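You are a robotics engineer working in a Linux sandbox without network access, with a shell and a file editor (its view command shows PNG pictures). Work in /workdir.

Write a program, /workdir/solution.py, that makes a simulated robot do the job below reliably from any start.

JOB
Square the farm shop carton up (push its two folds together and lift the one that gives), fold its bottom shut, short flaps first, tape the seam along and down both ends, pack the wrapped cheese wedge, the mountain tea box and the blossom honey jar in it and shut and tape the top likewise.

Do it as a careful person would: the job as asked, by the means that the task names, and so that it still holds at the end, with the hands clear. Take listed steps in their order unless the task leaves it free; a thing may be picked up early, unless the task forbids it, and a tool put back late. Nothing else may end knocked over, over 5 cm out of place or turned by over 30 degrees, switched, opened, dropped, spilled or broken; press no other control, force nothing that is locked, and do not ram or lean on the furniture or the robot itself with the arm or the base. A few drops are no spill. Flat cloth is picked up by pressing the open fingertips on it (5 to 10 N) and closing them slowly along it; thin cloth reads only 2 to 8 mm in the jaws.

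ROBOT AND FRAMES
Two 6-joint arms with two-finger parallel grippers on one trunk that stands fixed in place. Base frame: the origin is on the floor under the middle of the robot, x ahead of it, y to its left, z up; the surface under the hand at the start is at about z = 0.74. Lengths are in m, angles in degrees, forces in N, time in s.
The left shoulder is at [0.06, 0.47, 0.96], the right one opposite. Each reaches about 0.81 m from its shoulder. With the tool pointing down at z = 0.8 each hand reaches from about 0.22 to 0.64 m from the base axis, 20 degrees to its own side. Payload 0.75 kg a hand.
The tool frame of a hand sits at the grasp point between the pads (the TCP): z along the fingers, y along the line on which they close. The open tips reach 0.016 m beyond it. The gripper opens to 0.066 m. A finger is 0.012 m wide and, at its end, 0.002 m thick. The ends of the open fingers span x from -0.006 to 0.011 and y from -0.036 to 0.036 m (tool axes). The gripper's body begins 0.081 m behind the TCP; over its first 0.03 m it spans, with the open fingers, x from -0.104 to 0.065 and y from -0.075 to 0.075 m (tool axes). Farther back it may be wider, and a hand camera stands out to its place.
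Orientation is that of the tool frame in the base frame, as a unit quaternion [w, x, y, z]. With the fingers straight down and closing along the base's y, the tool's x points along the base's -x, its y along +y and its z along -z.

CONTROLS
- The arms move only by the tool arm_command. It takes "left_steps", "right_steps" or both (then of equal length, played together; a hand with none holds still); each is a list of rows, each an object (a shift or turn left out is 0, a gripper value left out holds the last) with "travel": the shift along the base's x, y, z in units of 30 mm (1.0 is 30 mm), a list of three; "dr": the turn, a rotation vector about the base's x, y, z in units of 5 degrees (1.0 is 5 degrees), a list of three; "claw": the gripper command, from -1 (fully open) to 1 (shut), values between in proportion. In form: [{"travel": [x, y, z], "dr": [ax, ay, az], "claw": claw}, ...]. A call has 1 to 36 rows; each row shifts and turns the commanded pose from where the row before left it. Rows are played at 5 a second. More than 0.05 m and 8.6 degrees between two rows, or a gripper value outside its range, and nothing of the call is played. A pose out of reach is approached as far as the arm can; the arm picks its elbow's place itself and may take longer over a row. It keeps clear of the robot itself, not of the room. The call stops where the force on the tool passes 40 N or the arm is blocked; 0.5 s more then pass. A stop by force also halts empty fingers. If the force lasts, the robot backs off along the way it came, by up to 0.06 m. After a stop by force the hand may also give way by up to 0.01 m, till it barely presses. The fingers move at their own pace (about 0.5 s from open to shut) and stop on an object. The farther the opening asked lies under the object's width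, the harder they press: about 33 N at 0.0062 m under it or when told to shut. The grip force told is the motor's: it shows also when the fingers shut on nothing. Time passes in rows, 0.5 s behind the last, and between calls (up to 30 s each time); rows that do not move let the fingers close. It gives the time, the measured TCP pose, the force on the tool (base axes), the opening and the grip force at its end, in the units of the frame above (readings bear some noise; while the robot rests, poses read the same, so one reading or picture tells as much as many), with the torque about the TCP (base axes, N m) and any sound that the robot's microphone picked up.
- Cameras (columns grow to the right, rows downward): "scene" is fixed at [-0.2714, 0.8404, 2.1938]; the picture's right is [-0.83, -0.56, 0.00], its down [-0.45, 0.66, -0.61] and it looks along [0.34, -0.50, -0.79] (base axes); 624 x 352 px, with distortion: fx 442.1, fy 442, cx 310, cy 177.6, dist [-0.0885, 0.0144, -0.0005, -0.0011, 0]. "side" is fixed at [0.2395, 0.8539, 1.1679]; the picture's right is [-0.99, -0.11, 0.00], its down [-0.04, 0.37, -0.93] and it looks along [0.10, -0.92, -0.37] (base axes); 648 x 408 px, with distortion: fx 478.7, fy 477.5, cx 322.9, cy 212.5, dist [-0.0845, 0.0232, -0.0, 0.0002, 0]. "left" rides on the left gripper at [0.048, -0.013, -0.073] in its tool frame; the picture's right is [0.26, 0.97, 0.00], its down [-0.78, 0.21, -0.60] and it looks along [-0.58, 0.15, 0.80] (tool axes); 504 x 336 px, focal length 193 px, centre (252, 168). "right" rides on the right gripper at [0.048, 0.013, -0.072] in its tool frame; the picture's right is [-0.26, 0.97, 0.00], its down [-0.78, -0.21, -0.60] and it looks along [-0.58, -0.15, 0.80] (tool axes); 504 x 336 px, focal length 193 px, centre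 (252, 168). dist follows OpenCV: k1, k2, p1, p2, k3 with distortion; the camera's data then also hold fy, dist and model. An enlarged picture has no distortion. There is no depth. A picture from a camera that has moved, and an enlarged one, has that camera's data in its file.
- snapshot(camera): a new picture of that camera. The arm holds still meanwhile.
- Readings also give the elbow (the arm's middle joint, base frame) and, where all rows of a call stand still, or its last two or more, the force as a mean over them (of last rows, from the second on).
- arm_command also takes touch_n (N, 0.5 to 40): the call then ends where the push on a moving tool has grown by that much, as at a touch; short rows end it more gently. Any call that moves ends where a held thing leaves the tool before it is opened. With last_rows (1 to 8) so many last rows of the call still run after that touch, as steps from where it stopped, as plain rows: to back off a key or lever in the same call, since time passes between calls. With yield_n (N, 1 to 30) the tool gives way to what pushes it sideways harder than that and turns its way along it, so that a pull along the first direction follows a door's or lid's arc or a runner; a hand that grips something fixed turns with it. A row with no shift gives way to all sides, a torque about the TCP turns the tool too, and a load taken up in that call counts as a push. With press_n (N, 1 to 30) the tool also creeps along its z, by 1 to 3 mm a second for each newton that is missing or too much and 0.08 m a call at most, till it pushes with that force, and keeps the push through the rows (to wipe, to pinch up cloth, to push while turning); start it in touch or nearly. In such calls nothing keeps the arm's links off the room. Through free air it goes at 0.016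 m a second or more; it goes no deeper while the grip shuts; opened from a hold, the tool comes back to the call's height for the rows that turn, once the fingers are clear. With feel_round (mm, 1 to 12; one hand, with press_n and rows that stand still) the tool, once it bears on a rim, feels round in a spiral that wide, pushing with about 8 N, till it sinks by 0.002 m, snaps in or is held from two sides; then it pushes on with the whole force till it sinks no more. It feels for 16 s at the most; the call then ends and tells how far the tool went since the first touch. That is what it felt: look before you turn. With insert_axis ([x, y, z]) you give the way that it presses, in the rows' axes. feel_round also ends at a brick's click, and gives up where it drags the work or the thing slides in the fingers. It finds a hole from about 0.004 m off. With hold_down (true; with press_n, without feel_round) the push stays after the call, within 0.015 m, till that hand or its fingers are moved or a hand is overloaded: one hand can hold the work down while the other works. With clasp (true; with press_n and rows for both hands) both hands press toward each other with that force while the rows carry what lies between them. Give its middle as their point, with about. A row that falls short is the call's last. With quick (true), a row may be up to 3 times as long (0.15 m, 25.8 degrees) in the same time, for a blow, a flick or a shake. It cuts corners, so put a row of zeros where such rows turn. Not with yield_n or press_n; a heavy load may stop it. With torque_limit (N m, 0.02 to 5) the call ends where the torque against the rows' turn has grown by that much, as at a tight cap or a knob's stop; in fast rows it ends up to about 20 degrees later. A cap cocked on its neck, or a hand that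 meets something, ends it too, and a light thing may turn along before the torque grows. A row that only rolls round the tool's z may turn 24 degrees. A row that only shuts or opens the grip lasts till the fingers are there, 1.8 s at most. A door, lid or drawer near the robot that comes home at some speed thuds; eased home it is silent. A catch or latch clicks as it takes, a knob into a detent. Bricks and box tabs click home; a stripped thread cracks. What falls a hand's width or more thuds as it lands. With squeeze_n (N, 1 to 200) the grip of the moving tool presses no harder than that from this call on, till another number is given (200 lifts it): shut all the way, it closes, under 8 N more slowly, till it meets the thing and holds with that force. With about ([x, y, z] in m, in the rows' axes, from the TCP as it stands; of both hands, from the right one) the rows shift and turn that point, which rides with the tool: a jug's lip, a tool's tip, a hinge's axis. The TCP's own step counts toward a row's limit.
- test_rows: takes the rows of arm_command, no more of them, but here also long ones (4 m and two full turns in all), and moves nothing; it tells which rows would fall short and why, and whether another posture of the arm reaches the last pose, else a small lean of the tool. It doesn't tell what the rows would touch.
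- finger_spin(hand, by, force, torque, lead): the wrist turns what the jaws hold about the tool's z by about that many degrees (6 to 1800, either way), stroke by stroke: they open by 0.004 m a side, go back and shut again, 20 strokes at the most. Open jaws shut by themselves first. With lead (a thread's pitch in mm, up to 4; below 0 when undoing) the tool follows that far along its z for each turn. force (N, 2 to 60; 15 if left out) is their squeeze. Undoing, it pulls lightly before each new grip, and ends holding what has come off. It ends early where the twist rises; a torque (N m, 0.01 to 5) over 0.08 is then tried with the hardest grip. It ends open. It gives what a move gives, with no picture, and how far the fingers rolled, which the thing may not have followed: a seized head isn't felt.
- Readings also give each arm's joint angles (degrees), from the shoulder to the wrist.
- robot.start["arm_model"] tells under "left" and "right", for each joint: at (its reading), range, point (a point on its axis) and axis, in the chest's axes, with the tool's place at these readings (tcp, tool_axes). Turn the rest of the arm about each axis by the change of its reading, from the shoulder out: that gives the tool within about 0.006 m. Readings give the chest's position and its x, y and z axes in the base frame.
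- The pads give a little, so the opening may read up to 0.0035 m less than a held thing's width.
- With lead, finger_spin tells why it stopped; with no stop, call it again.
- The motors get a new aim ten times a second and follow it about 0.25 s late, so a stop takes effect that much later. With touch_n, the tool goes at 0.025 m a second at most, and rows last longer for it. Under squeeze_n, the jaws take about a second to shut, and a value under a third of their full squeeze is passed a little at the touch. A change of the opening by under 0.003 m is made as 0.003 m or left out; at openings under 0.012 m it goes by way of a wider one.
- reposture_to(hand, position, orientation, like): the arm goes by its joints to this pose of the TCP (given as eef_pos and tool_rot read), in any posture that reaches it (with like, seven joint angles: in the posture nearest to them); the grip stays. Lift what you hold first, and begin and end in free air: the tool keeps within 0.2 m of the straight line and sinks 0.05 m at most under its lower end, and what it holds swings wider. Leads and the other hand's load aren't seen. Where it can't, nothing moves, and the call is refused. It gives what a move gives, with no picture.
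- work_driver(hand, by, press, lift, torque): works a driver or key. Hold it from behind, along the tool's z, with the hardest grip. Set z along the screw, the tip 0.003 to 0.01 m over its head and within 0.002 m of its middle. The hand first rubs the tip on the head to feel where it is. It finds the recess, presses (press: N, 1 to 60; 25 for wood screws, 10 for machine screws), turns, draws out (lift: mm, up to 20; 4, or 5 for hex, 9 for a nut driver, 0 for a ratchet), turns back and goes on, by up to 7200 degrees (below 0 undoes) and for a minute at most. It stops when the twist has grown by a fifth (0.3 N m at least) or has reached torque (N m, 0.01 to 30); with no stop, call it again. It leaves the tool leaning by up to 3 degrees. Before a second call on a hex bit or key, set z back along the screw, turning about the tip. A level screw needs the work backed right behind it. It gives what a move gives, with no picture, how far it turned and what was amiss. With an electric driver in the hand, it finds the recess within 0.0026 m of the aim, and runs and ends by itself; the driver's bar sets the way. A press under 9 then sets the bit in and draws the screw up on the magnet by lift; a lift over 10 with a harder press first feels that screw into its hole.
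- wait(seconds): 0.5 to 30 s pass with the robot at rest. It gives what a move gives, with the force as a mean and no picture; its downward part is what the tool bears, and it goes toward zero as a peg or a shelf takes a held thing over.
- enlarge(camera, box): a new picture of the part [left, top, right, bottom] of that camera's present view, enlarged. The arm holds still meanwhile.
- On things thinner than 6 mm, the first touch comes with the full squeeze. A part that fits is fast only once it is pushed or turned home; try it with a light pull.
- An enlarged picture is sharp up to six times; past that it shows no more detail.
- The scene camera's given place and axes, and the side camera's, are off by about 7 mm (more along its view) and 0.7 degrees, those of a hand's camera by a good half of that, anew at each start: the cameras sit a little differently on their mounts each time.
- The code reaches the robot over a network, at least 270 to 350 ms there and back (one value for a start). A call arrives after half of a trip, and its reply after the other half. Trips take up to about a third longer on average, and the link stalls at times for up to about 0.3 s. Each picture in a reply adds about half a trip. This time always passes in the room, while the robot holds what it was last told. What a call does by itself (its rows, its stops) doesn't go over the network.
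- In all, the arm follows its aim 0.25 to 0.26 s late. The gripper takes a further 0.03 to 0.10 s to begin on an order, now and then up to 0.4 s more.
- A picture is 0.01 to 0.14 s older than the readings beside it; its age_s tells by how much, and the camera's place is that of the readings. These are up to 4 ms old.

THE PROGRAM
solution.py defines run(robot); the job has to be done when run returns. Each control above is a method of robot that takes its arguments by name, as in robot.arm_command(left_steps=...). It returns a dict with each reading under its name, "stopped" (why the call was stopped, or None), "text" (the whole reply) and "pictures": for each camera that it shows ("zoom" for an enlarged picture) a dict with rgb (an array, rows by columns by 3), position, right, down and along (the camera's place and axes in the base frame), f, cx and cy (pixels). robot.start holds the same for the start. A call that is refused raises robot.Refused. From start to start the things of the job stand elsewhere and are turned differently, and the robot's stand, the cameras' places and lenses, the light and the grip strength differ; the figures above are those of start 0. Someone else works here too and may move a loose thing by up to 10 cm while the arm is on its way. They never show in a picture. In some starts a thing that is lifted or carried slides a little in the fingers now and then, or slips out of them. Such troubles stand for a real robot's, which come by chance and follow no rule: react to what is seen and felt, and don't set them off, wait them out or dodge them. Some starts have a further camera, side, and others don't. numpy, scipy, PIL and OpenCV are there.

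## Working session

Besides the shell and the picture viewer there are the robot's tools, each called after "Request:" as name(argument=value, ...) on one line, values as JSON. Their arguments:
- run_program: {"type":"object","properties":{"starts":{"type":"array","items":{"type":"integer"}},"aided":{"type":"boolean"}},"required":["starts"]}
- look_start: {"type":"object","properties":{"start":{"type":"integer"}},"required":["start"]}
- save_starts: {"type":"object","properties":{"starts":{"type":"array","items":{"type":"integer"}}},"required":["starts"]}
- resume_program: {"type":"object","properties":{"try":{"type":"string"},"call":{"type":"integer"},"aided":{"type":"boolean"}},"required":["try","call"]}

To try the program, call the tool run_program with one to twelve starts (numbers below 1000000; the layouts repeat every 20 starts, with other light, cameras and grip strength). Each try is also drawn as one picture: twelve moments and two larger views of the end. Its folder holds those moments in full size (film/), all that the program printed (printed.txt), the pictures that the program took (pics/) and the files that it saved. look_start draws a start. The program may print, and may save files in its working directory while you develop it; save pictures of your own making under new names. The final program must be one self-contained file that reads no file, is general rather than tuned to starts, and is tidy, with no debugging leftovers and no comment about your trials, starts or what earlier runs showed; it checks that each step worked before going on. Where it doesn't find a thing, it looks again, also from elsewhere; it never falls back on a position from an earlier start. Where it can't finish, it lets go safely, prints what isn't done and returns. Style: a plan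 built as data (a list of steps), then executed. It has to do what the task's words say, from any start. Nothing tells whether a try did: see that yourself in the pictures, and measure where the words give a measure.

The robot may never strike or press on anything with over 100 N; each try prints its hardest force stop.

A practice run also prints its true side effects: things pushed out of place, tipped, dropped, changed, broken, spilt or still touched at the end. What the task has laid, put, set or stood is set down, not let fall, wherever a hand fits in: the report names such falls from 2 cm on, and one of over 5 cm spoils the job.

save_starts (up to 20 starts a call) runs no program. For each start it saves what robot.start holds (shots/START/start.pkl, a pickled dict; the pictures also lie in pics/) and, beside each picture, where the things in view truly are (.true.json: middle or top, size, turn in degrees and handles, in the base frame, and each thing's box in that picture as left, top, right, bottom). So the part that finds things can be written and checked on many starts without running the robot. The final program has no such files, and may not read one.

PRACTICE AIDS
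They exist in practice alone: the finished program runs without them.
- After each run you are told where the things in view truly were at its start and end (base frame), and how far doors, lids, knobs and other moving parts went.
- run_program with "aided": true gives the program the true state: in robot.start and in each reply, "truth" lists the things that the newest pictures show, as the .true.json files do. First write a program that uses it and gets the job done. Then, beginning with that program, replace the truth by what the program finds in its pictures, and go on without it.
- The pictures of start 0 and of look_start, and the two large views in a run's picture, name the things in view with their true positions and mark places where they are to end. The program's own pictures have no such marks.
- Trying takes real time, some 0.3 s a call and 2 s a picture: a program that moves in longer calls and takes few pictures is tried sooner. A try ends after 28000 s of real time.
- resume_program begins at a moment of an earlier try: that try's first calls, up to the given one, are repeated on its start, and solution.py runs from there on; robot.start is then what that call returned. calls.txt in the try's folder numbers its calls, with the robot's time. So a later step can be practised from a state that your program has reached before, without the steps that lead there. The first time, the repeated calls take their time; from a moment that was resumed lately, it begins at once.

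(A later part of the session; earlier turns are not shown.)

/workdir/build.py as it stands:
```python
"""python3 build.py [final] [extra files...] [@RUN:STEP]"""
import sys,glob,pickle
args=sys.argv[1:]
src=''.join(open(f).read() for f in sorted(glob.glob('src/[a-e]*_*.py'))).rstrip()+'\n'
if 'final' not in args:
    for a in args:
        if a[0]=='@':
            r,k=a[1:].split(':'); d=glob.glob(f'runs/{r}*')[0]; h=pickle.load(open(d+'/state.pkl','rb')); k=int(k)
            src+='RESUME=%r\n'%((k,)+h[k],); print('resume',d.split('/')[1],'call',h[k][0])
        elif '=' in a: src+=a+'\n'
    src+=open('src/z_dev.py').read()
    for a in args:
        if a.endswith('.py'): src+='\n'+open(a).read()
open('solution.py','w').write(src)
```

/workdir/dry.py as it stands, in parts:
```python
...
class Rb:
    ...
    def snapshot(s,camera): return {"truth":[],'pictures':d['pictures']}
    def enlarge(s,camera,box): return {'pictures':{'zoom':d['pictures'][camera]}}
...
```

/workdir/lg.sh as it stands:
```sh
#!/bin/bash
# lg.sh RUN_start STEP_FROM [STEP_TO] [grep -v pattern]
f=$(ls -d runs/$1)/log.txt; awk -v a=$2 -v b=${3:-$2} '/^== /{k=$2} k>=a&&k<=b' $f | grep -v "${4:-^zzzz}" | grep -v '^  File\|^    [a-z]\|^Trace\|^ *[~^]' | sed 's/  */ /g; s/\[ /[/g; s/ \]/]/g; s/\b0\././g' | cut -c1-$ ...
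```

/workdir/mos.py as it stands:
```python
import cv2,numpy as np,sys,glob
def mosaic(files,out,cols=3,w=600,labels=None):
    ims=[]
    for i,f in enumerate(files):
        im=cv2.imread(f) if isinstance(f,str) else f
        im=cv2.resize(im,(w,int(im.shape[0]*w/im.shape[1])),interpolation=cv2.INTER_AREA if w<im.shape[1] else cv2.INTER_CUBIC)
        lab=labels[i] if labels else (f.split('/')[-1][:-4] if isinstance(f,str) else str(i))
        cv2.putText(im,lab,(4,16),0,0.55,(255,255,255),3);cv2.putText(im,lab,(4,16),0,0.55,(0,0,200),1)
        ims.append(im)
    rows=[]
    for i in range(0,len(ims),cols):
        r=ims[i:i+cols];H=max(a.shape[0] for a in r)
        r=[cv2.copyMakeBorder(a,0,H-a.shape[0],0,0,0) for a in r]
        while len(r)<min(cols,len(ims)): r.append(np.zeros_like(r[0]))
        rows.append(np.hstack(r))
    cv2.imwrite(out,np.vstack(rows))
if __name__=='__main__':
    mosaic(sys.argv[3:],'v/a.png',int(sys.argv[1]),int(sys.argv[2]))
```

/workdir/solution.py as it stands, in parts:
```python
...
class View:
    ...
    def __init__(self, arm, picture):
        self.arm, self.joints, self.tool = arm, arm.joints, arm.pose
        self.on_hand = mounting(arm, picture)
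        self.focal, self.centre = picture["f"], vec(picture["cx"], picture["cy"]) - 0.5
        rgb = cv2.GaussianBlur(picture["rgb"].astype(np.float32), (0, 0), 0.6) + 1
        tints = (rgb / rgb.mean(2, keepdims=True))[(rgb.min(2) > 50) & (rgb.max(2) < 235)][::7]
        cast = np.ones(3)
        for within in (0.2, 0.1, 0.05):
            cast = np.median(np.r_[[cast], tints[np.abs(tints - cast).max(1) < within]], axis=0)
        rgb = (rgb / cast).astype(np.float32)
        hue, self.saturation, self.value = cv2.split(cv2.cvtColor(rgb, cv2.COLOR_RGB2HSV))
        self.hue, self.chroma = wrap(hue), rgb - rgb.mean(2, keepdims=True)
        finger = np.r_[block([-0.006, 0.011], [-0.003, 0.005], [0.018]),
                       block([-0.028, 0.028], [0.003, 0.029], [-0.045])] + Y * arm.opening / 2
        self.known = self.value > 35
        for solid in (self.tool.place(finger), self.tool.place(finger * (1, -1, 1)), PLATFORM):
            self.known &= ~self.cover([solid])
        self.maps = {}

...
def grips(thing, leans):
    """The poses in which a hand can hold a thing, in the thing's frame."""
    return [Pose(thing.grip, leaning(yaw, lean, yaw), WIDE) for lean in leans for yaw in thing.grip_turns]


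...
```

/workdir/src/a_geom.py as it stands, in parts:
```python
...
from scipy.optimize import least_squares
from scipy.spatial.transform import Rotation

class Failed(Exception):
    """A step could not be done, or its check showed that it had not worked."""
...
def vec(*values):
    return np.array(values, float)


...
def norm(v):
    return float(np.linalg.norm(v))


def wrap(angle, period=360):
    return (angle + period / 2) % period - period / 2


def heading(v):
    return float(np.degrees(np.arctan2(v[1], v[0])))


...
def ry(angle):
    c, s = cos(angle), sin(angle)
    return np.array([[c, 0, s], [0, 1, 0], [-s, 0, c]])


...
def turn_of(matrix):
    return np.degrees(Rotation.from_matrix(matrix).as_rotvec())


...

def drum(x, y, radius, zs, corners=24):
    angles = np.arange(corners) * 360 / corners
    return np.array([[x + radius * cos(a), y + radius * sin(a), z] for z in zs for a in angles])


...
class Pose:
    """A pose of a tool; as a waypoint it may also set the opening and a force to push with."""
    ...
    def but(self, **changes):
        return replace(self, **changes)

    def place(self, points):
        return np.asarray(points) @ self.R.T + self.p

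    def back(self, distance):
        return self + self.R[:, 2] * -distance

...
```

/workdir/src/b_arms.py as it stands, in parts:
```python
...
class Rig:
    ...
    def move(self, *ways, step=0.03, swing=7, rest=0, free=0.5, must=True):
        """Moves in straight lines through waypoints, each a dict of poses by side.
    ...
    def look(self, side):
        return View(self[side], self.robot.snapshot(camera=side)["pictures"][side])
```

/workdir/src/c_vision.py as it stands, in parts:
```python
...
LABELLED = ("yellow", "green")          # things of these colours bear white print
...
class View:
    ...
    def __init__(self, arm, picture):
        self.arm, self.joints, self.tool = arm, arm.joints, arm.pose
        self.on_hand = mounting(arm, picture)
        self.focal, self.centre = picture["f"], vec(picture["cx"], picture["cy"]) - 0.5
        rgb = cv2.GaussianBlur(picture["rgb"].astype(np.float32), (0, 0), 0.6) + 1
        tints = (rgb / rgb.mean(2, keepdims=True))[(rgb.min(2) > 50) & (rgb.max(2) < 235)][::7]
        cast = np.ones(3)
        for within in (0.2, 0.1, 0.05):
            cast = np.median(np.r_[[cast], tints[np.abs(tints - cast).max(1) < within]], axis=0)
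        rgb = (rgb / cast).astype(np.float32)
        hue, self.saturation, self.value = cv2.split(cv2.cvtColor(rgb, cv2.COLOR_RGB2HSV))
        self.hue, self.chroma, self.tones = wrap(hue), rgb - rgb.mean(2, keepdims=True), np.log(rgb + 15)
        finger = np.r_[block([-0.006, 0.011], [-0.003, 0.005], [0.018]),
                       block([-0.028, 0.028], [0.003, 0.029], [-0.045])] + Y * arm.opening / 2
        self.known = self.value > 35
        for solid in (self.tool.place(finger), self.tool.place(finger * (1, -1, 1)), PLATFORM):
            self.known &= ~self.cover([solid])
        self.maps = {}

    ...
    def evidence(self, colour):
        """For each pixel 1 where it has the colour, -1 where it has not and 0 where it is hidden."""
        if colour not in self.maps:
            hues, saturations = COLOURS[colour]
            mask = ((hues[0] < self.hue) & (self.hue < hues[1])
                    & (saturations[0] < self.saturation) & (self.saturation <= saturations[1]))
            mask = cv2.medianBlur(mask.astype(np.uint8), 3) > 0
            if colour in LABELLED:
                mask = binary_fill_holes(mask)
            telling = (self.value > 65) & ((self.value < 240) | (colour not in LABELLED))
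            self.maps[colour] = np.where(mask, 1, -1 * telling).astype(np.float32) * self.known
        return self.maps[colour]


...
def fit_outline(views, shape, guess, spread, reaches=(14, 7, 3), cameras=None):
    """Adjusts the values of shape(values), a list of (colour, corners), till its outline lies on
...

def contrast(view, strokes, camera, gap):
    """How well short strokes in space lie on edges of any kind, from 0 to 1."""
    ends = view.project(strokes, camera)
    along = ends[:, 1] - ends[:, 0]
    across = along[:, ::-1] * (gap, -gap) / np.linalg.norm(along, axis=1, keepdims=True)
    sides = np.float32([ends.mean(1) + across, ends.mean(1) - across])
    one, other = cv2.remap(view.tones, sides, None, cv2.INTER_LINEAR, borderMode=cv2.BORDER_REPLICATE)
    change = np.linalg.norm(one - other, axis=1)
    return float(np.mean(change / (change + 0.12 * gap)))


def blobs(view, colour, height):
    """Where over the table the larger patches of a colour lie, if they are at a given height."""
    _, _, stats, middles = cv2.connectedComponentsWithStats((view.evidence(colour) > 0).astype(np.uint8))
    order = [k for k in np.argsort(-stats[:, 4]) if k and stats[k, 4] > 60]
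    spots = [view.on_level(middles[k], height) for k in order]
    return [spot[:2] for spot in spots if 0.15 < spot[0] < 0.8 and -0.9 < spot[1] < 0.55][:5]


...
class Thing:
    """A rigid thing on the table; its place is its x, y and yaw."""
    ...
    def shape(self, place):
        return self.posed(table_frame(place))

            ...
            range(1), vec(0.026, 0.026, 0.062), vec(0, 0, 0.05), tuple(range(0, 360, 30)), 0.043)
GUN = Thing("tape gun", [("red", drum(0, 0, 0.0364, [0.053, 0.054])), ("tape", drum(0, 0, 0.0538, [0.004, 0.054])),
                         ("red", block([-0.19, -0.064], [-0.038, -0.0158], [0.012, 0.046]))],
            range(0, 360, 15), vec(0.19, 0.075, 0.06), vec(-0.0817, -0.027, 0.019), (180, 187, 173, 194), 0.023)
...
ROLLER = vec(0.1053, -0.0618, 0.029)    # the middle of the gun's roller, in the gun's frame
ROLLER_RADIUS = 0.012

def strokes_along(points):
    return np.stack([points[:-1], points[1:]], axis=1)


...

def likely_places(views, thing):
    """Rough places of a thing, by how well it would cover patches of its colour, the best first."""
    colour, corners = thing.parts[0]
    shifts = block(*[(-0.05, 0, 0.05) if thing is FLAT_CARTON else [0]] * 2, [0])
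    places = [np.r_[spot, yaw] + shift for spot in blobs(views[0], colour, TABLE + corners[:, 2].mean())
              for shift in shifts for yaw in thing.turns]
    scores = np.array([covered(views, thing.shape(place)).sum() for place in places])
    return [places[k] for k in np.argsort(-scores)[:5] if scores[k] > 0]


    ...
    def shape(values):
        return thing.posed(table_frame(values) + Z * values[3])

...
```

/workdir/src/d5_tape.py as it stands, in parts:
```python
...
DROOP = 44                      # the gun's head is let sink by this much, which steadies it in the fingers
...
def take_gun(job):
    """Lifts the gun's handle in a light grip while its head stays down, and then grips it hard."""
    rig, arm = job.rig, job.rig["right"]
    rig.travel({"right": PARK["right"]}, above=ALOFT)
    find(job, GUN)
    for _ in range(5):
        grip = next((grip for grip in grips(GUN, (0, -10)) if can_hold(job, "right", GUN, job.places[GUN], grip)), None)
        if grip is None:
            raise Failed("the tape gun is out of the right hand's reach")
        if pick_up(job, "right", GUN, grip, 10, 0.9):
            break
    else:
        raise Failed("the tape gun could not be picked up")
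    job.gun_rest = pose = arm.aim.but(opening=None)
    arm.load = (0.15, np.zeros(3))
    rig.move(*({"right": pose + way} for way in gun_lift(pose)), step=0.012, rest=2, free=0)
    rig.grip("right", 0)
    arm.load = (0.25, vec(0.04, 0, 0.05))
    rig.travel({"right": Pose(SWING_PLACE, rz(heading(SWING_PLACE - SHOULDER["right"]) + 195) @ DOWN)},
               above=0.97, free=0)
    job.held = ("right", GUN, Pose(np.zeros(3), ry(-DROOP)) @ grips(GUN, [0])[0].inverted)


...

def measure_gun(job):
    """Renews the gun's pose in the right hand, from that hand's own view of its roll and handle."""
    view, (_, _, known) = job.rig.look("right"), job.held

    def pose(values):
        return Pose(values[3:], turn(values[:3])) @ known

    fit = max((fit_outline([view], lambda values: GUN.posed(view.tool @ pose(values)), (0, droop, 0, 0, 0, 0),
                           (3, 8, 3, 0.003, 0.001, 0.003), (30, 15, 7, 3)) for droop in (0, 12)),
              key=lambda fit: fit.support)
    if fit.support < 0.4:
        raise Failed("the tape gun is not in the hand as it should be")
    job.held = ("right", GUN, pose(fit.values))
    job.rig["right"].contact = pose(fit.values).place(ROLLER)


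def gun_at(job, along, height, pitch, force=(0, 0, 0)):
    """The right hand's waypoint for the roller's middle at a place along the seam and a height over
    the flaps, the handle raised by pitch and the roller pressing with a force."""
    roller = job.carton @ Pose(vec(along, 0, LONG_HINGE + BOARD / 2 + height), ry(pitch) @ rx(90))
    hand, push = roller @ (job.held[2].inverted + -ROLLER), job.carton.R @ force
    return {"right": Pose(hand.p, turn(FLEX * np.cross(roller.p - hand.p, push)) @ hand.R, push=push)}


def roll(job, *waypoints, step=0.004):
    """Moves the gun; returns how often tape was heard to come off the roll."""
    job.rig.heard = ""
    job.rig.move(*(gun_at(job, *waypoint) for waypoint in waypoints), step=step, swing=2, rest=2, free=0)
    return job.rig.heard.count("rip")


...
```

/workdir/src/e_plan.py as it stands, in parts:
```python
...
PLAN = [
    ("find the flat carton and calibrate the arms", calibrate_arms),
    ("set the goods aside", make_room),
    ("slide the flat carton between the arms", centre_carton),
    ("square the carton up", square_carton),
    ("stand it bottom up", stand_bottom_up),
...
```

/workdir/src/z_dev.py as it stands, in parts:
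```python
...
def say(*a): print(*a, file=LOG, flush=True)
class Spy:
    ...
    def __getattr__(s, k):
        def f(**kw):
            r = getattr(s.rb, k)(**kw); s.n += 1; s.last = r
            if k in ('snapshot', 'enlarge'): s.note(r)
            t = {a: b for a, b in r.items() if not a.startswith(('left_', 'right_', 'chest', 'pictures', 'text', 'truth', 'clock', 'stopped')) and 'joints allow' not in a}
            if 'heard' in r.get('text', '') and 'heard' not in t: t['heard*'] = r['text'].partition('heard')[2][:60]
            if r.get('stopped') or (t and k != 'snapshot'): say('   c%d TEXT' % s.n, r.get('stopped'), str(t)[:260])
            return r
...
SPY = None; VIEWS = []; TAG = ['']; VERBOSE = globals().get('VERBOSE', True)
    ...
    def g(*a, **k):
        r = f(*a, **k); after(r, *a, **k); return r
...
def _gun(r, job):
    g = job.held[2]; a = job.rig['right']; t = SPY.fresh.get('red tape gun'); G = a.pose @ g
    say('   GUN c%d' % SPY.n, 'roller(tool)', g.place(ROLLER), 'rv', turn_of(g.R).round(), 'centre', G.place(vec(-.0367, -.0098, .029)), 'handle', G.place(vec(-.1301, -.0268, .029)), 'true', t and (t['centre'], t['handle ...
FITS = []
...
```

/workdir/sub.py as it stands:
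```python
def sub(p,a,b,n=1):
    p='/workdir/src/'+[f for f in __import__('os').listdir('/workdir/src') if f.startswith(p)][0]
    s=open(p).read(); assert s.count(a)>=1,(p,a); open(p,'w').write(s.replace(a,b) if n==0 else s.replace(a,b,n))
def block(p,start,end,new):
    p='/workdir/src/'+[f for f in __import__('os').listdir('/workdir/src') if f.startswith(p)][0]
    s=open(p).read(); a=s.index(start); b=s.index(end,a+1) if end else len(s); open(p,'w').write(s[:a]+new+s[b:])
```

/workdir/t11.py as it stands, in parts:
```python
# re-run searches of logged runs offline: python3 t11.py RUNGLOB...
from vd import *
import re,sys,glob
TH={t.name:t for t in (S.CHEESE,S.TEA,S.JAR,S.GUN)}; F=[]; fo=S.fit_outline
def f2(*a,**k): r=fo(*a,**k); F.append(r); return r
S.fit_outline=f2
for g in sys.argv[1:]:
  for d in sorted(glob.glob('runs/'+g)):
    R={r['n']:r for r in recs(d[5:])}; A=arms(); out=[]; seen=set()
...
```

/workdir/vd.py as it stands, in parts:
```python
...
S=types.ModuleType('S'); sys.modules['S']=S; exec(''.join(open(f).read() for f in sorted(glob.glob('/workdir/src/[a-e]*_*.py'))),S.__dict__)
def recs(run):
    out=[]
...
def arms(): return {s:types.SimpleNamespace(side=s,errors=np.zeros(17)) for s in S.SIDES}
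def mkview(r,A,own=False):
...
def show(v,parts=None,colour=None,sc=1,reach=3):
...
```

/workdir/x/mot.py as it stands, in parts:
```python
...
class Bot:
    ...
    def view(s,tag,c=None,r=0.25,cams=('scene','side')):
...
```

View /workdir/v/a.png

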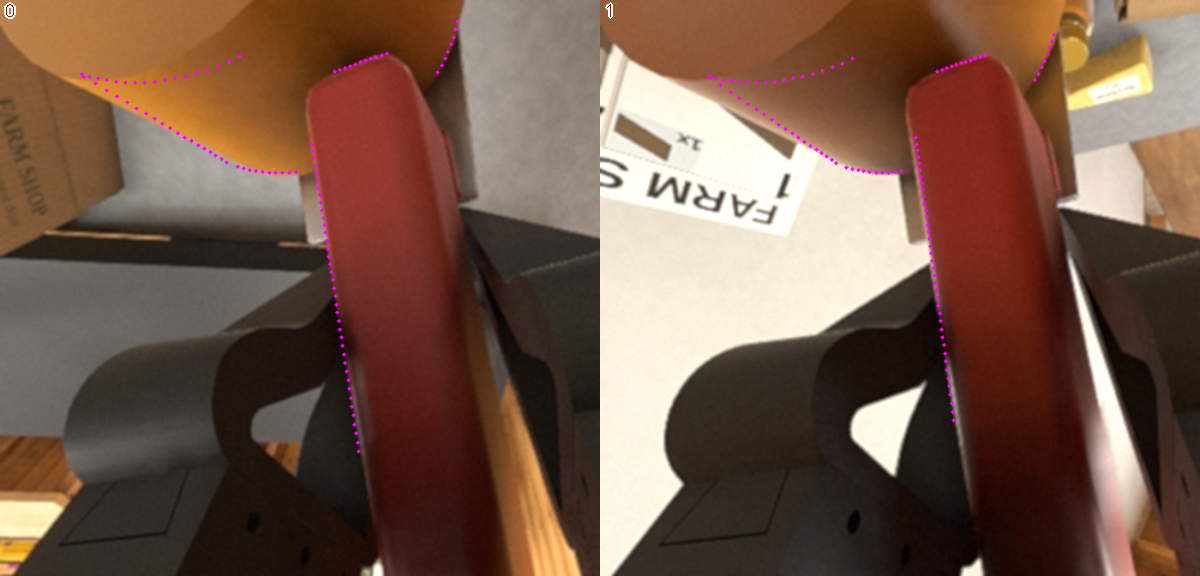

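```bash
cd /workdir; python3 - <<'E'
from sub import *
sub('c_','''self.hue, self.chroma, self.tones = wrap(hue), rgb - rgb.mean(2, keepdims=True), np.log(rgb + 15)''','''self.hue, self.chroma = wrap(hue), rgb - rgb.mean(2, keepdims=True)''')
block('c_','def contrast(','def blobs','')
block('c_','\n\ndef strokes_along','def likely_places','\n\n')
sub('c_','''            telling = (self.value > 65) & ((self.value < 240) | (colour not in LABELLED))
''','''            telling = (self.value > 65 * (colour != "red")) & ((self.value < 240) | (colour not in LABELLED))
''')
sub('a_','''def drum(''','''def rounded(xs, ys, zs, radius):
    """A block with rounded edges."""
    ball = block((-1, 0, 1), (-1, 0, 1), (-1, 0, 1))
    ball = ball[ball.any(1)]
    cores = block(*((low + radius, high - radius) for low, high in (xs, ys, zs)))
    points = (cores[:, None] + radius * ball / np.linalg.norm(ball, axis=1, keepdims=True)).reshape(-1, 3)
    return points[ConvexHull(points).vertices]


def drum(''')
sub('a_','from scipy.spatial.transform','from scipy.spatial import ConvexHull\nfrom scipy.spatial.transform')
E
cat > t13.py <<'E'
from vd import *
A=arms(); V=[mkview(r,A,True) for r in recs('054_start10') if r['n'] in (167,170,174,177)]+[mkview(r,arms(),True) for r in recs('053_start10') if r['n']==169]; Z=S.Z
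G0=S.grips(S.GUN,[0])[0].inverted
def pose(x): return S.Pose(np.array(x[1:4]),S.ry(-x[0]))@G0
for v in V: v.known[:]=True
for rad,hx,hw in ((.004,-.0575,.012),(.005,-.0575,.012),(.006,-.0575,.012),(.005,-.0575,.013)):
  H=S.rounded((-.19,hx),(-.027-hw,-.027+hw),(.012,.046),rad); ims=[]; print(rad,hx,hw)
  for v in V:
    sh=lambda x:[('red',(v.tool@pose(x)).place(H))]
    f=S.fit_outline([v],sh,(43 if v.rec['n']!=169 else 20,.008,0,0),(5,.01,.0015,.003),(30,15,7,3)); print('  ',f.values*[1,1e3,1e3,1e3],round(f.support,2),f.matched,pose(f.values).place(S.ROLLER))
    ims.append(show(v,sh(f.values),'red',sc=2)[:,250:750])
  if rad==.005 and hw==.012: mosaic(ims,'v/a.png',5,300)
E
python3 t13.py
```

```text
0.004 -0.0575 0.012
   [42.385 11.376 -1.815  1.409] 0.4 [44] [0.156 0.033 0.12 ]
   [41.376 11.666 -1.345  3.7  ] 0.65 [73] [0.159 0.033 0.12 ]
   [41.183 11.943 -1.449  4.062] 0.5 [55] [0.159 0.033 0.12 ]
   [41.906 12.037 -2.591  4.167] 0.52 [58] [0.158 0.032 0.122]
   [15.788  2.723 -1.935  3.101] 0.6 [61] [0.185 0.033 0.044]
0.005 -0.0575 0.012
   [42.429 11.782 -1.811  0.555] 0.39 [43] [0.157 0.033 0.119]
   [41.382 12.049 -1.318  2.722] 0.68 [75] [0.159 0.033 0.119]
   [41.548 12.31  -1.454  3.213] 0.52 [58] [0.159 0.033 0.12 ]
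   [41.989 12.454 -2.627  3.498] 0.55 [62] [0.158 0.032 0.121]
   [15.771  3.051 -1.948  2.234] 0.6 [59] [0.186 0.033 0.043]
0.006 -0.0575 0.012
   [42.421 12.264 -1.837 -0.106] 0.41 [45] [0.157 0.033 0.119]
   [41.472 12.536 -1.27   1.756] 0.69 [77] [0.159 0.034 0.118]
   [41.535 12.771 -1.414  2.287] 0.53 [58] [0.159 0.033 0.119]
   [41.973 12.964 -2.614  2.554] 0.54 [61] [0.159 0.032 0.12 ]
   [15.601  3.451 -1.942  1.136] 0.6 [60] [0.186 0.033 0.042]
0.005 -0.0575 0.013
   [42.44  11.71  -1.74   3.117] 0.4 [45] [0.156 0.033 0.122]
   [41.262 11.941 -2.325  8.244] 0.64 [74] [0.159 0.032 0.124]
   [41.204 12.196 -1.98   7.325] 0.43 [49] [0.159 0.033 0.123]
   [41.848 12.362 -2.17   4.783] 0.45 [52] [0.158 0.033 0.122]
   [15.708  2.463 -2.049  4.604] 0.47 [48] [0.185 0.033 0.046]
```

View /workdir/v/a.png

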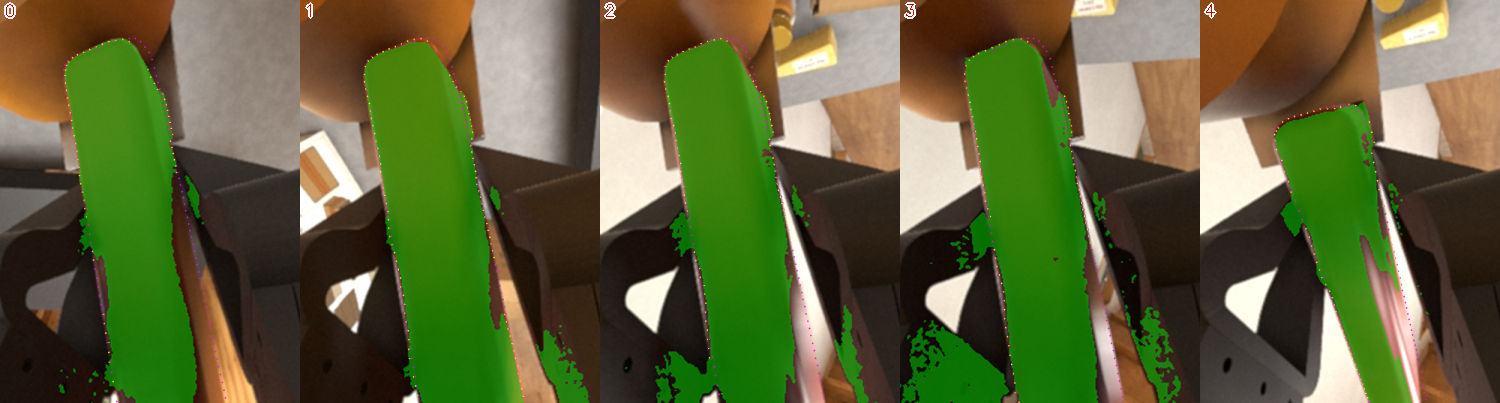

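```bash
cd /workdir; python3 - <<'E'
from sub import *
sub('c_','''("red", block([-0.19, -0.064], [-0.038, -0.0158], [0.012, 0.046]))],''','''("red", HANDLE)],''')
sub('c_','''GUN = Thing(''','''HANDLE = rounded((-0.192, -0.0575), (-0.039, -0.015), (0.012, 0.046), 0.006)
GUN = Thing(''')
sub('c_','''            mask = ((hues[0] < self.hue) & (self.hue < hues[1])
''','''            mask = ((hues[0] < self.hue) & (self.hue < hues[1]) & (self.value > 42)
''')
block('d5_','def measure_gun','def gun_at','''def measure_gun(job):
    """Renews the gun's pose in the right hand, from that hand's own view of its handle."""
    view, (_, _, known) = job.rig.look("right"), job.held
    view.known[:] = True                # the handle lies in front of the fingers

    def pose(droop, x, y, z):
        return Pose(vec(x, y, z), ry(-droop)) @ known

    fit = max((fit_outline([view], lambda values: [("red", (view.tool @ pose(*values)).place(HANDLE))],
                           (droop, 0, 0, 0), (5, 0.01, 0.0015, 0.003), (30, 15, 7, 3)) for droop in (0, -8, 8)),
              key=lambda fit: fit.matched.sum())
    if fit.support < 0.3:
        raise Failed("the tape gun is not in the hand as it should be")
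    seen = pose(*fit.values * (1, 1, 0, 1))
    job.held, job.rig["right"].contact = ("right", GUN, seen), seen.place(ROLLER)


''')
sub('d5_','Pose(np.zeros(3), ry(-DROOP))','Pose(X * 0.01, ry(-DROOP))')
sub('z_','''say('   GUN c%d' % SPY.n, 'roller(tool)', g.place(ROLLER), 'rv', turn_of(g.R).round(), 'centre', G.place(vec(-.0367, -.0098, .029)), 'handle', G.place(vec(-.1301, -.0268, .029)), 'true', t and (t['centre'], t['handles']))''',
'''say('   GUN c%d' % SPY.n, 'roller(tool)', g.place(ROLLER), 'droop %.0f' % heading(g.R[[0, 2], 0]), 'err mm', t and ((G.place(vec(-.0367, -.0098, .029)) - t['centre']) * 1000).round(), t and ((G.place(vec(-.1301, -.0268, .029)) - t['handles'][0]) * 1000).round())''')
E
python3 t11.py '052_start8' 054_start10 | tr ' ' '\n' | grep -A1 tap | tr '\n' ' '; python3 build.py @054_start10:8
```

```text
tap(9,-0,z-1 s89) -- tap(10,-0,z-2 s92) -- tap(9,1,z-2 s92) -- tap NONE -- tap(437,-516,z-2 s90) -- tap(436,-516,z-0 s82) -- tap NONE -- tap NONE resume 054_start10 call 151
```

Request:
resume_program(try="052_start10", call=151, aided=true)

```text
start 10: the program ran to its end; ended at 569 s after 36 calls; force stops 0; side effects: parcel back bottom is still touched; parcel gun is still touched; picture: runs/055_start10/film.png
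truly, at the start (base frame, m): farm shop carton middle [0.375, -0.125, 0.742], turned -90.0 degrees; wrapped cheese wedge middle [0.377, 0.276, 0.76], turned -153.0 degrees; farm shop carton inside top [0.33, -0.125, 0.818], turned -90.0 degrees; mountain tea box middle [0.527, 0.107, 0.76], turned -171.0 degrees; blossom honey jar middle [0.384, 0.109, 0.771], turned -175.0 degrees; farm shop carton left bottom flap middle [0.29, -0.09, 0.748], turned to 0.0 degrees (shut 90.0, open 0.0); farm shop carton left wall middle [0.375, -0.09, 0.748], turned to 2.0 degrees (shut 90.0, open 0.0); farm shop carton front bottom flap middle [0.286, -0.125, 0.742], turned to 0.0 degrees (shut 90.0, open 0.0); farm shop carton left top flap middle [0.46, -0.09, 0.748], turned to 0.0 degrees (shut 90.0, open 0.0); farm shop carton front top flap middle [0.464, -0.125, 0.742], turned to 0.0 degrees (shut 90.0, open 0.0); farm shop carton back bottom flap middle [0.286, -0.275, 0.751], turned to 0.0 degrees (shut 90.0, open 0.0); farm shop carton back wall middle [0.375, -0.275, 0.751], turned to 178.0 degrees (shut 90.0, open 0.0); farm shop carton right bottom flap middle [0.29, -0.31, 0.744], turned to -0.0 degrees (shut 90.0, open 0.0); farm shop carton right wall middle [0.375, -0.31, 0.744], turned to 2.0 degrees (shut 90.0, open 0.0); farm shop carton back top flap middle [0.464, -0.275, 0.751], turned to 0.0 degrees (shut 90.0, open 0.0); farm shop carton right top flap middle [0.46, -0.31, 0.744], turned to -0.0 degrees (shut 90.0, open 0.0)
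truly, at the end (base frame, m): farm shop carton middle [0.328, -0.093, 0.866], turned -19.0 degrees; wrapped cheese wedge middle [0.57, 0.25, 0.76], turned 0.0 degrees; farm shop carton inside top [0.353, -0.021, 0.911], turned -19.0 degrees; mountain tea box middle [0.255, 0.196, 0.76], turned -90.0 degrees; blossom honey jar middle [0.574, 0.151, 0.771], turned -178.0 degrees; farm shop carton right bottom flap middle [0.419, -0.045, 0.909], turned to 96.2 degrees (shut 90.0, open 0.0); farm shop carton right wall middle [0.456, -0.056, 0.866], turned to 92.2 degrees (shut 90.0, open 0.0); farm shop carton back bottom flap middle [0.36, 0.018, 0.917], turned to 90.5 degrees (shut 90.0, open 0.0); red tape gun middle [0.118, 0.057, 0.991], turned -21.0 degrees; farm shop carton front bottom flap middle [0.34, -0.057, 0.917], turned to 90.4 degrees (shut 90.0, open 0.0); farm shop carton back wall middle [0.372, 0.054, 0.866], turned to 87.8 degrees (shut 90.0, open 0.0); farm shop carton left bottom flap middle [0.281, 0.006, 0.911], turned to 93.7 degrees (shut 90.0, open 0.0); farm shop carton right top flap middle [0.456, -0.056, 0.781], turned to 0.0 degrees (shut 90.0, open 0.0); farm shop carton back top flap middle [0.373, 0.056, 0.778], turned to -2.7 degrees (shut 90.0, open 0.0); farm shop carton front top flap middle [0.329, -0.09, 0.778], turned to 4.4 degrees (shut 90.0, open 0.0); farm shop carton left wall middle [0.244, 0.017, 0.866], turned to 92.2 degrees (shut 90.0, open 0.0)
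truly, parts that move: farm shop carton left bottom flap turns from 90 (shut) to 0 (open) degrees: 0 at the start, 0 to 93.7 on the way, 93.7 at the end; farm shop carton left wall turns from 90 (shut) to 0 (open) degrees: 2 at the start, 2 to 92.4 on the way, 92.2 at the end; farm shop carton front bottom flap turns from 90 (shut) to 0 (open) degrees: 0 at the start, 0 to 90.5 on the way, 90.4 at the end; farm shop carton left top flap turns from 90 (shut) to 0 (open) degrees: 0 at the start, 0 to 0 on the way, -0 at the end; farm shop carton front top flap turns from 90 (shut) to 0 (open) degrees: 0 at the start, 0 to 4.4 on the way, 4.4 at the end; farm shop carton back bottom flap turns from 90 (shut) to 0 (open) degrees: 0 at the start, 0 to 90.5 on the way, 90.5 at the end; farm shop carton back wall turns from 90 (shut) to 0 (open) degrees: 178 at the start, 87.6 to 178 on the way, 87.8 at the end; farm shop carton right bottom flap turns from 90 (shut) to 0 (open) degrees: -0 at the start, -0 to 96.3 on the way, 96.2 at the end
FAILED 10 tape the bottom's seam and near end Failed('the tape gun is not in the hand as it should be')
calls 187
```

```bash
cd /workdir; W=150 ./lg.sh 055_start10 9 12
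```

```text
== 9 tape the bottom's far end (call 166)
 c168 r [.374 -.448 1.105] e [3.6 2. 5.2] [.7 -.5 .9] F [-1 0 -6] w .0193 q [5 -8 91 -3 99 -89]
 c169 r [.473 -.035 1.141] e [1.9 .5 -2.1] [.6 .8 .4] F [-10 -9 -9] w .0193 q [45 19 62 6 53 -40]
 GUN c170 roller(tool) [.158 .035 .12] droop 42 err mm [3. 9. -1.] [3. 11. -1.]
 c171 r [.491 -.044 1.073] e [5.7 -3.5 -2.8] [.1 .5 -.] F [0 1 0] w .0193 q [41 21 73 18 43 -49]
 c172 r [.474 -.034 1.066] e [.4 1.8 -9.9] [-.5 .8 .3] F [12 10 -1] w .0193 q [43 20 75 16 41 -47]
 c173 r [.473 -.036 1.078] e [1.8 -1.1 2.2] [-.3 -1. 1.2] F [-7 -8 -8] w .0196 q [42 20 73 21 46 -48]
 roll [[.125, -.044, 76.0, -4.0, -.0, -.0]] 
 c174 r [.474 -.037 1.079] e [2.9 -2.1 3.8] [-.4 -1.4 1.6] F [-7 -9 -8] w .0196 q [41 20 72 22 47 -48]
 roll [[.125, -.044, 76.0, -5.0, -.0, -.0]] 
 c175 TEXT None {'heard': 'rip'}
 c175 r [.474 -.036 1.078] e [2.7 -1. 2.5] [-.8 -1.9 1.9] F [-6 -9 -8] w .0196 q [41 21 71 22 48 -48]
 roll [[.125, -.044, 76.0, -6.0, -.0, -.0]] : rip
 c176 r [.462 -.031 1.101] e [3.9 -.5 -5.2] [-1.8 -1.6 2.3] F [8 2 -8] w .0196 q [44 19 69 16 50 -44]
 roll [[.125, -.012, 72.0, -6.5, -.0, -.0]] 
 c177 TEXT None {'heard': 'rip'}
 c177 r [.44 -.024 1.107] e [11.2 -3.7 -20.3] [-2.3 .7 -.] F [9 7 -5] w .0193 q [49 15 75 2 43 -36]
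 roll [[.108, .012, 68.0, -.0, -.0, -8.0]] : rip
 c178 TEXT None {'heard': 'rip'}
 c178 r [.357 .004 1.122] e [3.8 -1.6 -3.7] [-1.7 -1.4 1.1] F [6 9 5] w .0196 q [61 9 82 -14 40 -19]
 roll [[.035, .012, 66.0, -.0, -.0, -8.0]] : rip
== 10 tape the bottom's seam and near end (call 178)
 c179 l [.324 .157 .98] e [-.2 .1 .4] [.5 .4 .2] F [5 -9 1] w .0396 q [-59 -2 112 23 49 127]
 c181 TEXT None {'heard': 'snap, rip, rip'}
 c181 r [.177 .068 1.09] e [3.1 .4 .5] [-1.7 -1.5 1.3] F [2 -6 0] w .0196 q [93 14 86 -64 54 26]
 roll [[-.08, .012, 42.0, -.0, -.0, -8.0]] : snap, rip, rip
 c182 TEXT None {'heard': 'rip'}
 c182 l [.476 .094 1.002] e [-.8 .6 -.3] [.1 .1 -.3] F [-12 8 -3] w .0295 q [-32 28 68 -34 67 155]
 c183 l [.434 -.02 .944] e [-3.6 .3 1.8] [.3 -. -.4] F [1 -1 4] w .0295 q [-45 38 60 -30 58 145]
 c184 l [.433 -.023 .938] e [-4.4 -2.3 6.4] [-.7 .3 -.2] F [2 -2 25] w .0274 q [-45 39 62 -32 56 146]
 c185 TEXT None {'heard': 'rip'}
 c185 r [.131 .083 1.073] e [3.7 -.4 -.] [-1.9 -1.7 1.1] F [2 -10 -1] w .0196 q [100 20 83 -71 62 30]
 roll [[-.11, .012, 35.0, -.0, -.0, -7.0]] : rip
 c186 r [.07 .103 .992] e [1.7 -1. 5.7] [.8 .3 .] F [5 -9 -2] w .0191 q [110 38 78 -90 78 36]
 roll [[-.133, -.018, 15.0]] 
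<run_path>.Failed: the tape gun is not in the hand as it should be
```

View /workdir/runs/055_start10/film.png

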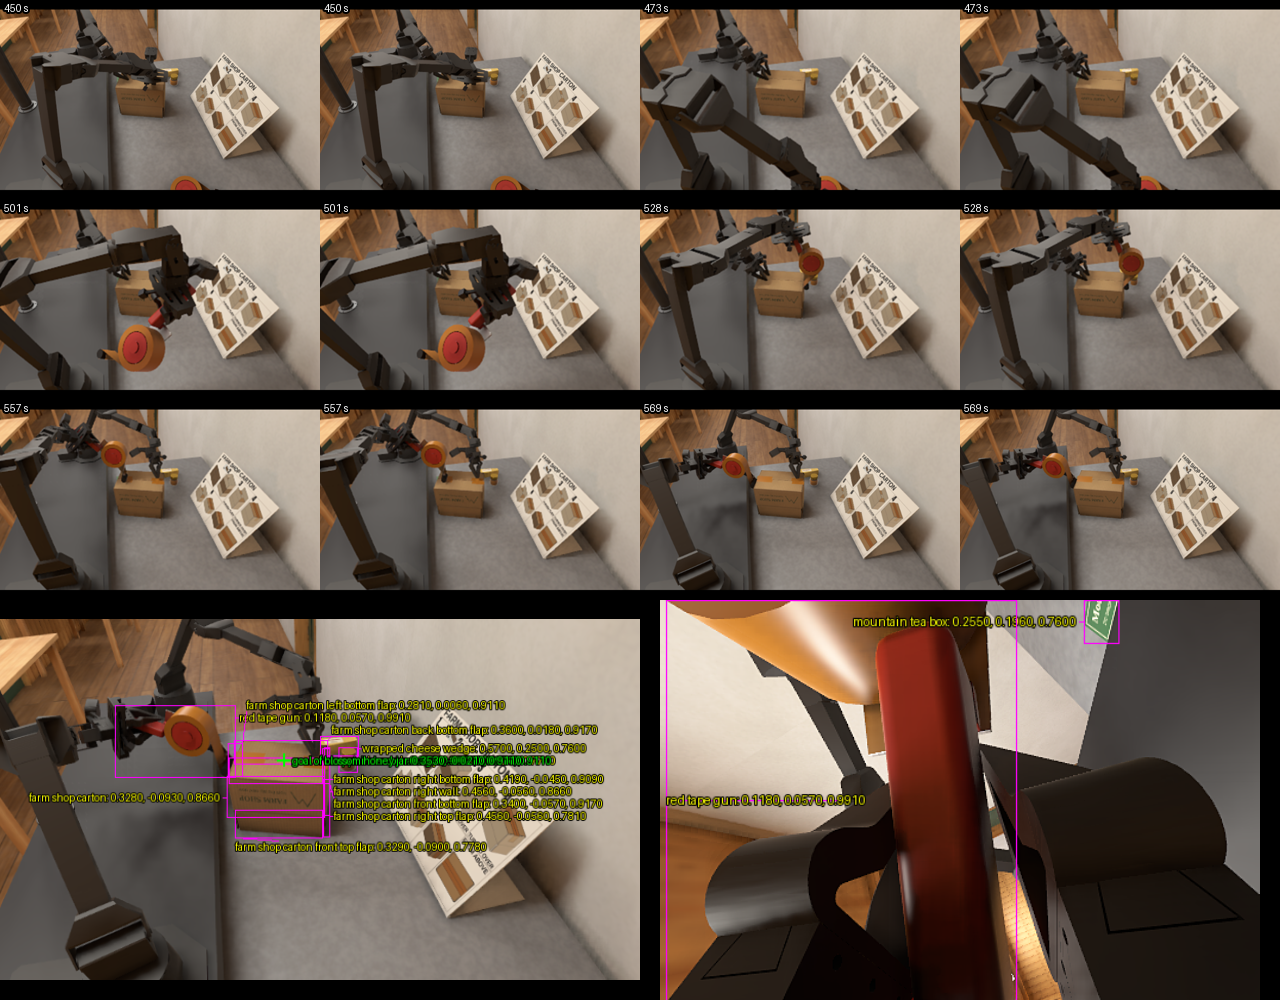

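```bash
cd /workdir; ls runs/055_start10/film runs/055_start10/pics | head -30; grep -h -i "snap" runs/0[34]*/log.txt | head; sed -n 1,200p x/e29.py | cut -c1-330 | head -30
```

```text
runs/055_start10/film:
00_450s.png
01_450s.png
02_473s.png
03_473s.png
04_501s.png
05_501s.png
06_528s.png
07_528s.png
08_557s.png
09_557s.png
10_569s.png
11_569s.png

runs/055_start10/pics:
192_right.json
192_right.png
194_right.json
194_right.png
196_right.json
196_right.png
198_right.json
198_right.png
210_right.json
210_right.png
229_right.json
229_right.png
heard: snap None
   HEARD : snap
def run(robot):
    b=boot(robot,10); T=[-1,0,0]; b.load['right']=(0.2,A([0.04,0,0.05])); y=-0.047; xw=0.4835; xn=0.2565; zt=0.9185; b.at['right']=b.mem['r']
    V=lambda tag,x,cams=('scene',): (inhand(b),b.view(tag,[x,y,0.90],0.1,cams=cams))
    def W(x,z,psi,F=(0,0,0),d=0):
        p,R=gunat(b,[x,y,z],T,psi); return p,rv([0,d,0])@R,None,F
    p,R=b.goal('left'); b.go(left=(p+[0,0,-0.006],R),v=0.004,hold=1,free='')
    b.go(right=W(xw+0.012,0.878,78),v=0.004,hold=2); inhand(b); G,r=b.mem['G'],b.mem['r']
    for d in (0,4,8,12,16):
        b.mem['G'],b.mem['r']=G,r; b.go(right=W(xw+0.012,0.878,78,(-6,0,0),d),v=0.003,w=1,hold=4,free=''); b.say('  d',d,b.r['right_mean force'],b.r['left_mean force']); h='rip' in b.r['text'].split('chest axes')[-1]; inhand(b)
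        if h: break
    V('wall',xw); b.mem['G'],b.mem['r']=G,r; d+=2
    for z in (0.89,0.9,0.91): b.mem['G'],b.mem['r']=G,r; b.go(right=W(xw+0.012,z,78,(-6,0,0),d),v=0.003,w=1,hold=2,free=''); inhand(b)
    b.go(right=W(xw+0.012,0.92,76,(-2,0,0)),v=0.003,w=1,hold=2,free=''); V('up',xw)
    b.go(right=[W(xw+0.008,0.931,74),W(xw-0.005,0.931,72,(0,0,-8)),W(xw-0.09,0.93,66,(0,0,-9))],v=0.004,hold=1,free=''); V('mid',xw-0.05)
```

```bash
cd /workdir; cat >> src/z_dev.py <<'E'
CAMS = {}
def zoom(point, half, tag, cam='scene'):
    if cam not in CAMS: CAMS[cam] = SPY.snapshot(camera=cam)['pictures'][cam]
    p = CAMS[cam]; d = np.asarray(point) - p['position']; z = d @ p['along']; u = p['cx'] + p['f'] * (d @ p['right']) / z; v = p['cy'] + p['f'] * (d @ p['down']) / z; r = p['f'] * half / z
    h, w = p['rgb'].shape[:2]
    im = SPY.enlarge(camera=cam, box=[int(max(u - r * 1.3, 0)), int(max(v - r, 0)), int(min(u + r * 1.3, w)), int(min(v + r, h))])['pictures']['zoom']['rgb']
    cv2.imwrite('z%03d_%s.png' % (SPY.n, tag), im[:, :, ::-1])
E
cat > /tmp/x1.py <<'E'
def probe(job):
    rig = job.rig; top = job.carton.place((0, 0, .05))
    zoom(top, .13, 'start'); zoom(top, .13, 'start', 'side')
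    left = rig["left"].aim.but(push=np.zeros(3))
    rig.move({"left": left.back(0.025)}, {"left": left + job.carton.R @ vec(-0.01, 0.15, 0.05)}, step=0.015, free=0)
    zoom(top, .13, 'left', 'side')
    for x in np.arange(.025, -.085, -.01):
        roll(job, (x, ROLLER_RADIUS, np.interp(x, (-.08, 0, .035), (42, 62, 66)), Z * -8))
        if 'snap' in rig.heard: zoom(top, .13, 'snap'); zoom(top, .13, 'snap', 'side')
    zoom(top, .13, 'end'); zoom(top, .13, 'end', 'side')
PLAN[10] = ('probe', probe); LAST = 10
E
python3 build.py @055_start10:10 /tmp/x1.py; ls runs/052_start10/pics | head -3; ls shots/10/pics
```

```text
resume 055_start10 call 178
000_left.json
000_left.png
000_right.json
000_left.json
000_left.png
000_left.true.json
000_right.json
000_right.png
000_right.true.json
000_scene.json
000_scene.png
000_scene.true.json
000_side.json
000_side.png
000_side.true.json
```

```bash
cd /workdir; head -2 runs/055_start10/calls.txt; tail -2 runs/055_start10/calls.txt
```

```text
1 4.7 s arm_command
2 7.4 s arm_command
186 568.0 s arm_command
187 568.3 s snapshot
```

Request:
resume_program(try="055_start10", call=178)

```text
start 10: the program ran to its end; ended at 566 s after 22 calls; force stops 0; side effects: parcel gun is still touched; picture: runs/056_start10/film.png
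truly, at the start (base frame, m): farm shop carton middle [0.375, -0.125, 0.742], turned -90.0 degrees; wrapped cheese wedge middle [0.377, 0.276, 0.76], turned -153.0 degrees; farm shop carton inside top [0.33, -0.125, 0.818], turned -90.0 degrees; mountain tea box middle [0.527, 0.107, 0.76], turned -171.0 degrees; blossom honey jar middle [0.384, 0.109, 0.771], turned -175.0 degrees; farm shop carton left bottom flap middle [0.29, -0.09, 0.748], turned to 0.0 degrees (shut 90.0, open 0.0); farm shop carton left wall middle [0.375, -0.09, 0.748], turned to 2.0 degrees (shut 90.0, open 0.0); farm shop carton front bottom flap middle [0.286, -0.125, 0.742], turned to 0.0 degrees (shut 90.0, open 0.0); farm shop carton left top flap middle [0.46, -0.09, 0.748], turned to 0.0 degrees (shut 90.0, open 0.0); farm shop carton front top flap middle [0.464, -0.125, 0.742], turned to 0.0 degrees (shut 90.0, open 0.0); farm shop carton back bottom flap middle [0.286, -0.275, 0.751], turned to 0.0 degrees (shut 90.0, open 0.0); farm shop carton back wall middle [0.375, -0.275, 0.751], turned to 178.0 degrees (shut 90.0, open 0.0); farm shop carton right bottom flap middle [0.29, -0.31, 0.744], turned to -0.0 degrees (shut 90.0, open 0.0); farm shop carton right wall middle [0.375, -0.31, 0.744], turned to 2.0 degrees (shut 90.0, open 0.0); farm shop carton back top flap middle [0.464, -0.275, 0.751], turned to 0.0 degrees (shut 90.0, open 0.0); farm shop carton right top flap middle [0.46, -0.31, 0.744], turned to -0.0 degrees (shut 90.0, open 0.0)
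truly, at the end (base frame, m): farm shop carton middle [0.329, -0.089, 0.866], turned -19.0 degrees; wrapped cheese wedge middle [0.57, 0.25, 0.76], turned 0.0 degrees; farm shop carton inside top [0.354, -0.016, 0.911], turned -19.0 degrees; mountain tea box middle [0.255, 0.196, 0.76], turned -90.0 degrees; blossom honey jar middle [0.574, 0.151, 0.771], turned -178.0 degrees; red tape gun middle [0.214, 0.029, 1.065], turned -20.0 degrees; farm shop carton back bottom flap middle [0.361, 0.022, 0.917], turned to 90.4 degrees (shut 90.0, open 0.0); farm shop carton back wall middle [0.373, 0.058, 0.866], turned to 87.8 degrees (shut 90.0, open 0.0); farm shop carton left bottom flap middle [0.282, 0.01, 0.911], turned to 93.7 degrees (shut 90.0, open 0.0); farm shop carton left wall middle [0.246, 0.022, 0.866], turned to 92.2 degrees (shut 90.0, open 0.0); farm shop carton front bottom flap middle [0.341, -0.053, 0.917], turned to 90.5 degrees (shut 90.0, open 0.0); farm shop carton right bottom flap middle [0.421, -0.041, 0.909], turned to 96.2 degrees (shut 90.0, open 0.0); farm shop carton back top flap middle [0.373, 0.058, 0.778], turned to 0.6 degrees (shut 90.0, open 0.0); farm shop carton left top flap middle [0.246, 0.022, 0.782], turned to -0.0 degrees (shut 90.0, open 0.0); farm shop carton right wall middle [0.457, -0.052, 0.866], turned to 92.2 degrees (shut 90.0, open 0.0); farm shop carton front top flap middle [0.329, -0.088, 0.778], turned to 1.1 degrees (shut 90.0, open 0.0)
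truly, parts that move: farm shop carton left bottom flap turns from 90 (shut) to 0 (open) degrees: 0 at the start, 0 to 93.7 on the way, 93.7 at the end; farm shop carton left wall turns from 90 (shut) to 0 (open) degrees: 2 at the start, 2 to 92.4 on the way, 92.2 at the end; farm shop carton front bottom flap turns from 90 (shut) to 0 (open) degrees: 0 at the start, 0 to 90.5 on the way, 90.5 at the end; farm shop carton left top flap turns from 90 (shut) to 0 (open) degrees: 0 at the start, 0 to 0 on the way, -0 at the end; farm shop carton front top flap turns from 90 (shut) to 0 (open) degrees: 0 at the start, 0 to 3.2 on the way, 1.1 at the end; farm shop carton back bottom flap turns from 90 (shut) to 0 (open) degrees: 0 at the start, 0 to 90.4 on the way, 90.4 at the end; farm shop carton back wall turns from 90 (shut) to 0 (open) degrees: 178 at the start, 87.6 to 178 on the way, 87.8 at the end; farm shop carton right bottom flap turns from 90 (shut) to 0 (open) degrees: -0 at the start, -0 to 96.3 on the way, 96.2 at the end
calls 200
```

```bash
cd /workdir; W=150 ./lg.sh 056_start10 10 12 '^ *roll'; ls runs/056_start10/z*
```

```text
== 10 probe (call 178)
 c180 TEXT None {'3.20 times; it has an f, cx and cy of its own': ''}
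 c182 TEXT None {'2.78 times; it has an f, cx and cy of its own': ''}
 c183 l [.325 .158 .98] e [.2 1.1 -.3] [.5 .2 .2] F [6 -9 1] w .0396 q [-59 -2 113 23 48 127]
 c184 TEXT None {'2.78 times; it has an f, cx and cy of its own': ''}
 c185 r [.345 .009 1.122] e [5. -1.3 -3.1] [-1.4 -1.2 .8] F [5 9 4] w .0196 q [63 8 83 -17 40 -15]
 c186 r [.331 .014 1.121] e [3.7 -.9 -3.1] [-1.4 -1.2 1.] F [7 9 5] w .0196 q [66 8 84 -21 40 -11]
 c187 r [.316 .019 1.12] e [2.3 .1 -3.2] [-1.6 -1.1 1.] F [5 10 4] w .0196 q [68 8 84 -25 40 -8]
 c188 r [.301 .024 1.119] e [2.3 -.3 -2.] [-1.3 -.7 .5] F [5 7 1] w .0196 q [71 7 85 -30 41 -2]
 c189 r [.283 .03 1.115] e [1.6 -.6 -3.1] [-1.6 -1.1 .9] F [3 7 4] w .0196 q [74 7 86 -36 42 3]
 c190 r [.266 .035 1.112] e [1.6 -1.2 -2.] [-1.4 -1. .7] F [0 -2 2] w .0196 q [77 8 87 -42 43 8]
 c191 r [.25 .04 1.107] e [2.6 -1.5 -3.1] [-2. -1.6 1.] F [2 1 4] w .0196 q [80 8 88 -48 45 12]
 c192 r [.233 .046 1.104] e [2. -1.6 -2.3] [-2. -1.7 1.2] F [1 0 4] w .0196 q [84 9 88 -52 46 16]
 c193 TEXT None {'heard': 'snap'}
 c193 r [.217 .051 1.098] e [2.7 -2.3 -3.5] [-2.7 -2.3 1.6] F [1 -7 0] w .0196 q [86 10 88 -56 48 19]
 c194 TEXT None {'3.20 times; it has an f, cx and cy of its own': ''}
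 c195 TEXT None {'2.78 times; it has an f, cx and cy of its own': ''}
 c196 r [.199 .059 1.096] e [.9 .1 -.9] [-2. -1.9 1.2] F [2 -9 -1] w .0196 q [90 12 87 -60 51 22]
 c197 TEXT None {'heard': 'rip'}
 c197 r [.185 .065 1.093] e [3. -. 1.4] [-1.3 -1.3 .7] F [2 -5 0] w .0196 q [92 13 86 -63 53 25]
 c198 TEXT None {'heard': 'rip'}
 c198 r [.171 .071 1.088] e [2.3 1.3 -1.] [-2.1 -2.2 1.2] F [3 -10 0] w .0196 q [94 15 85 -65 55 26]
 c199 TEXT None {'3.20 times; it has an f, cx and cy of its own': ''}
 c200 TEXT None {'2.78 times; it has an f, cx and cy of its own': ''}
runs/056_start10/z180_start.png
runs/056_start10/z182_start.png
runs/056_start10/z184_left.png
runs/056_start10/z194_snap.png
runs/056_start10/z195_snap.png
runs/056_start10/z199_end.png
runs/056_start10/z200_end.png
```

```bash
cd /workdir; sed -i "s/(t and k != 'snapshot')/(t and k not in ('snapshot', 'enlarge'))/" src/z_dev.py; python3 mos.py 3 500 runs/056_start10/z18[04]* runs/056_start10/z19* runs/056_start10/z200*
```

```text
(no output)
```

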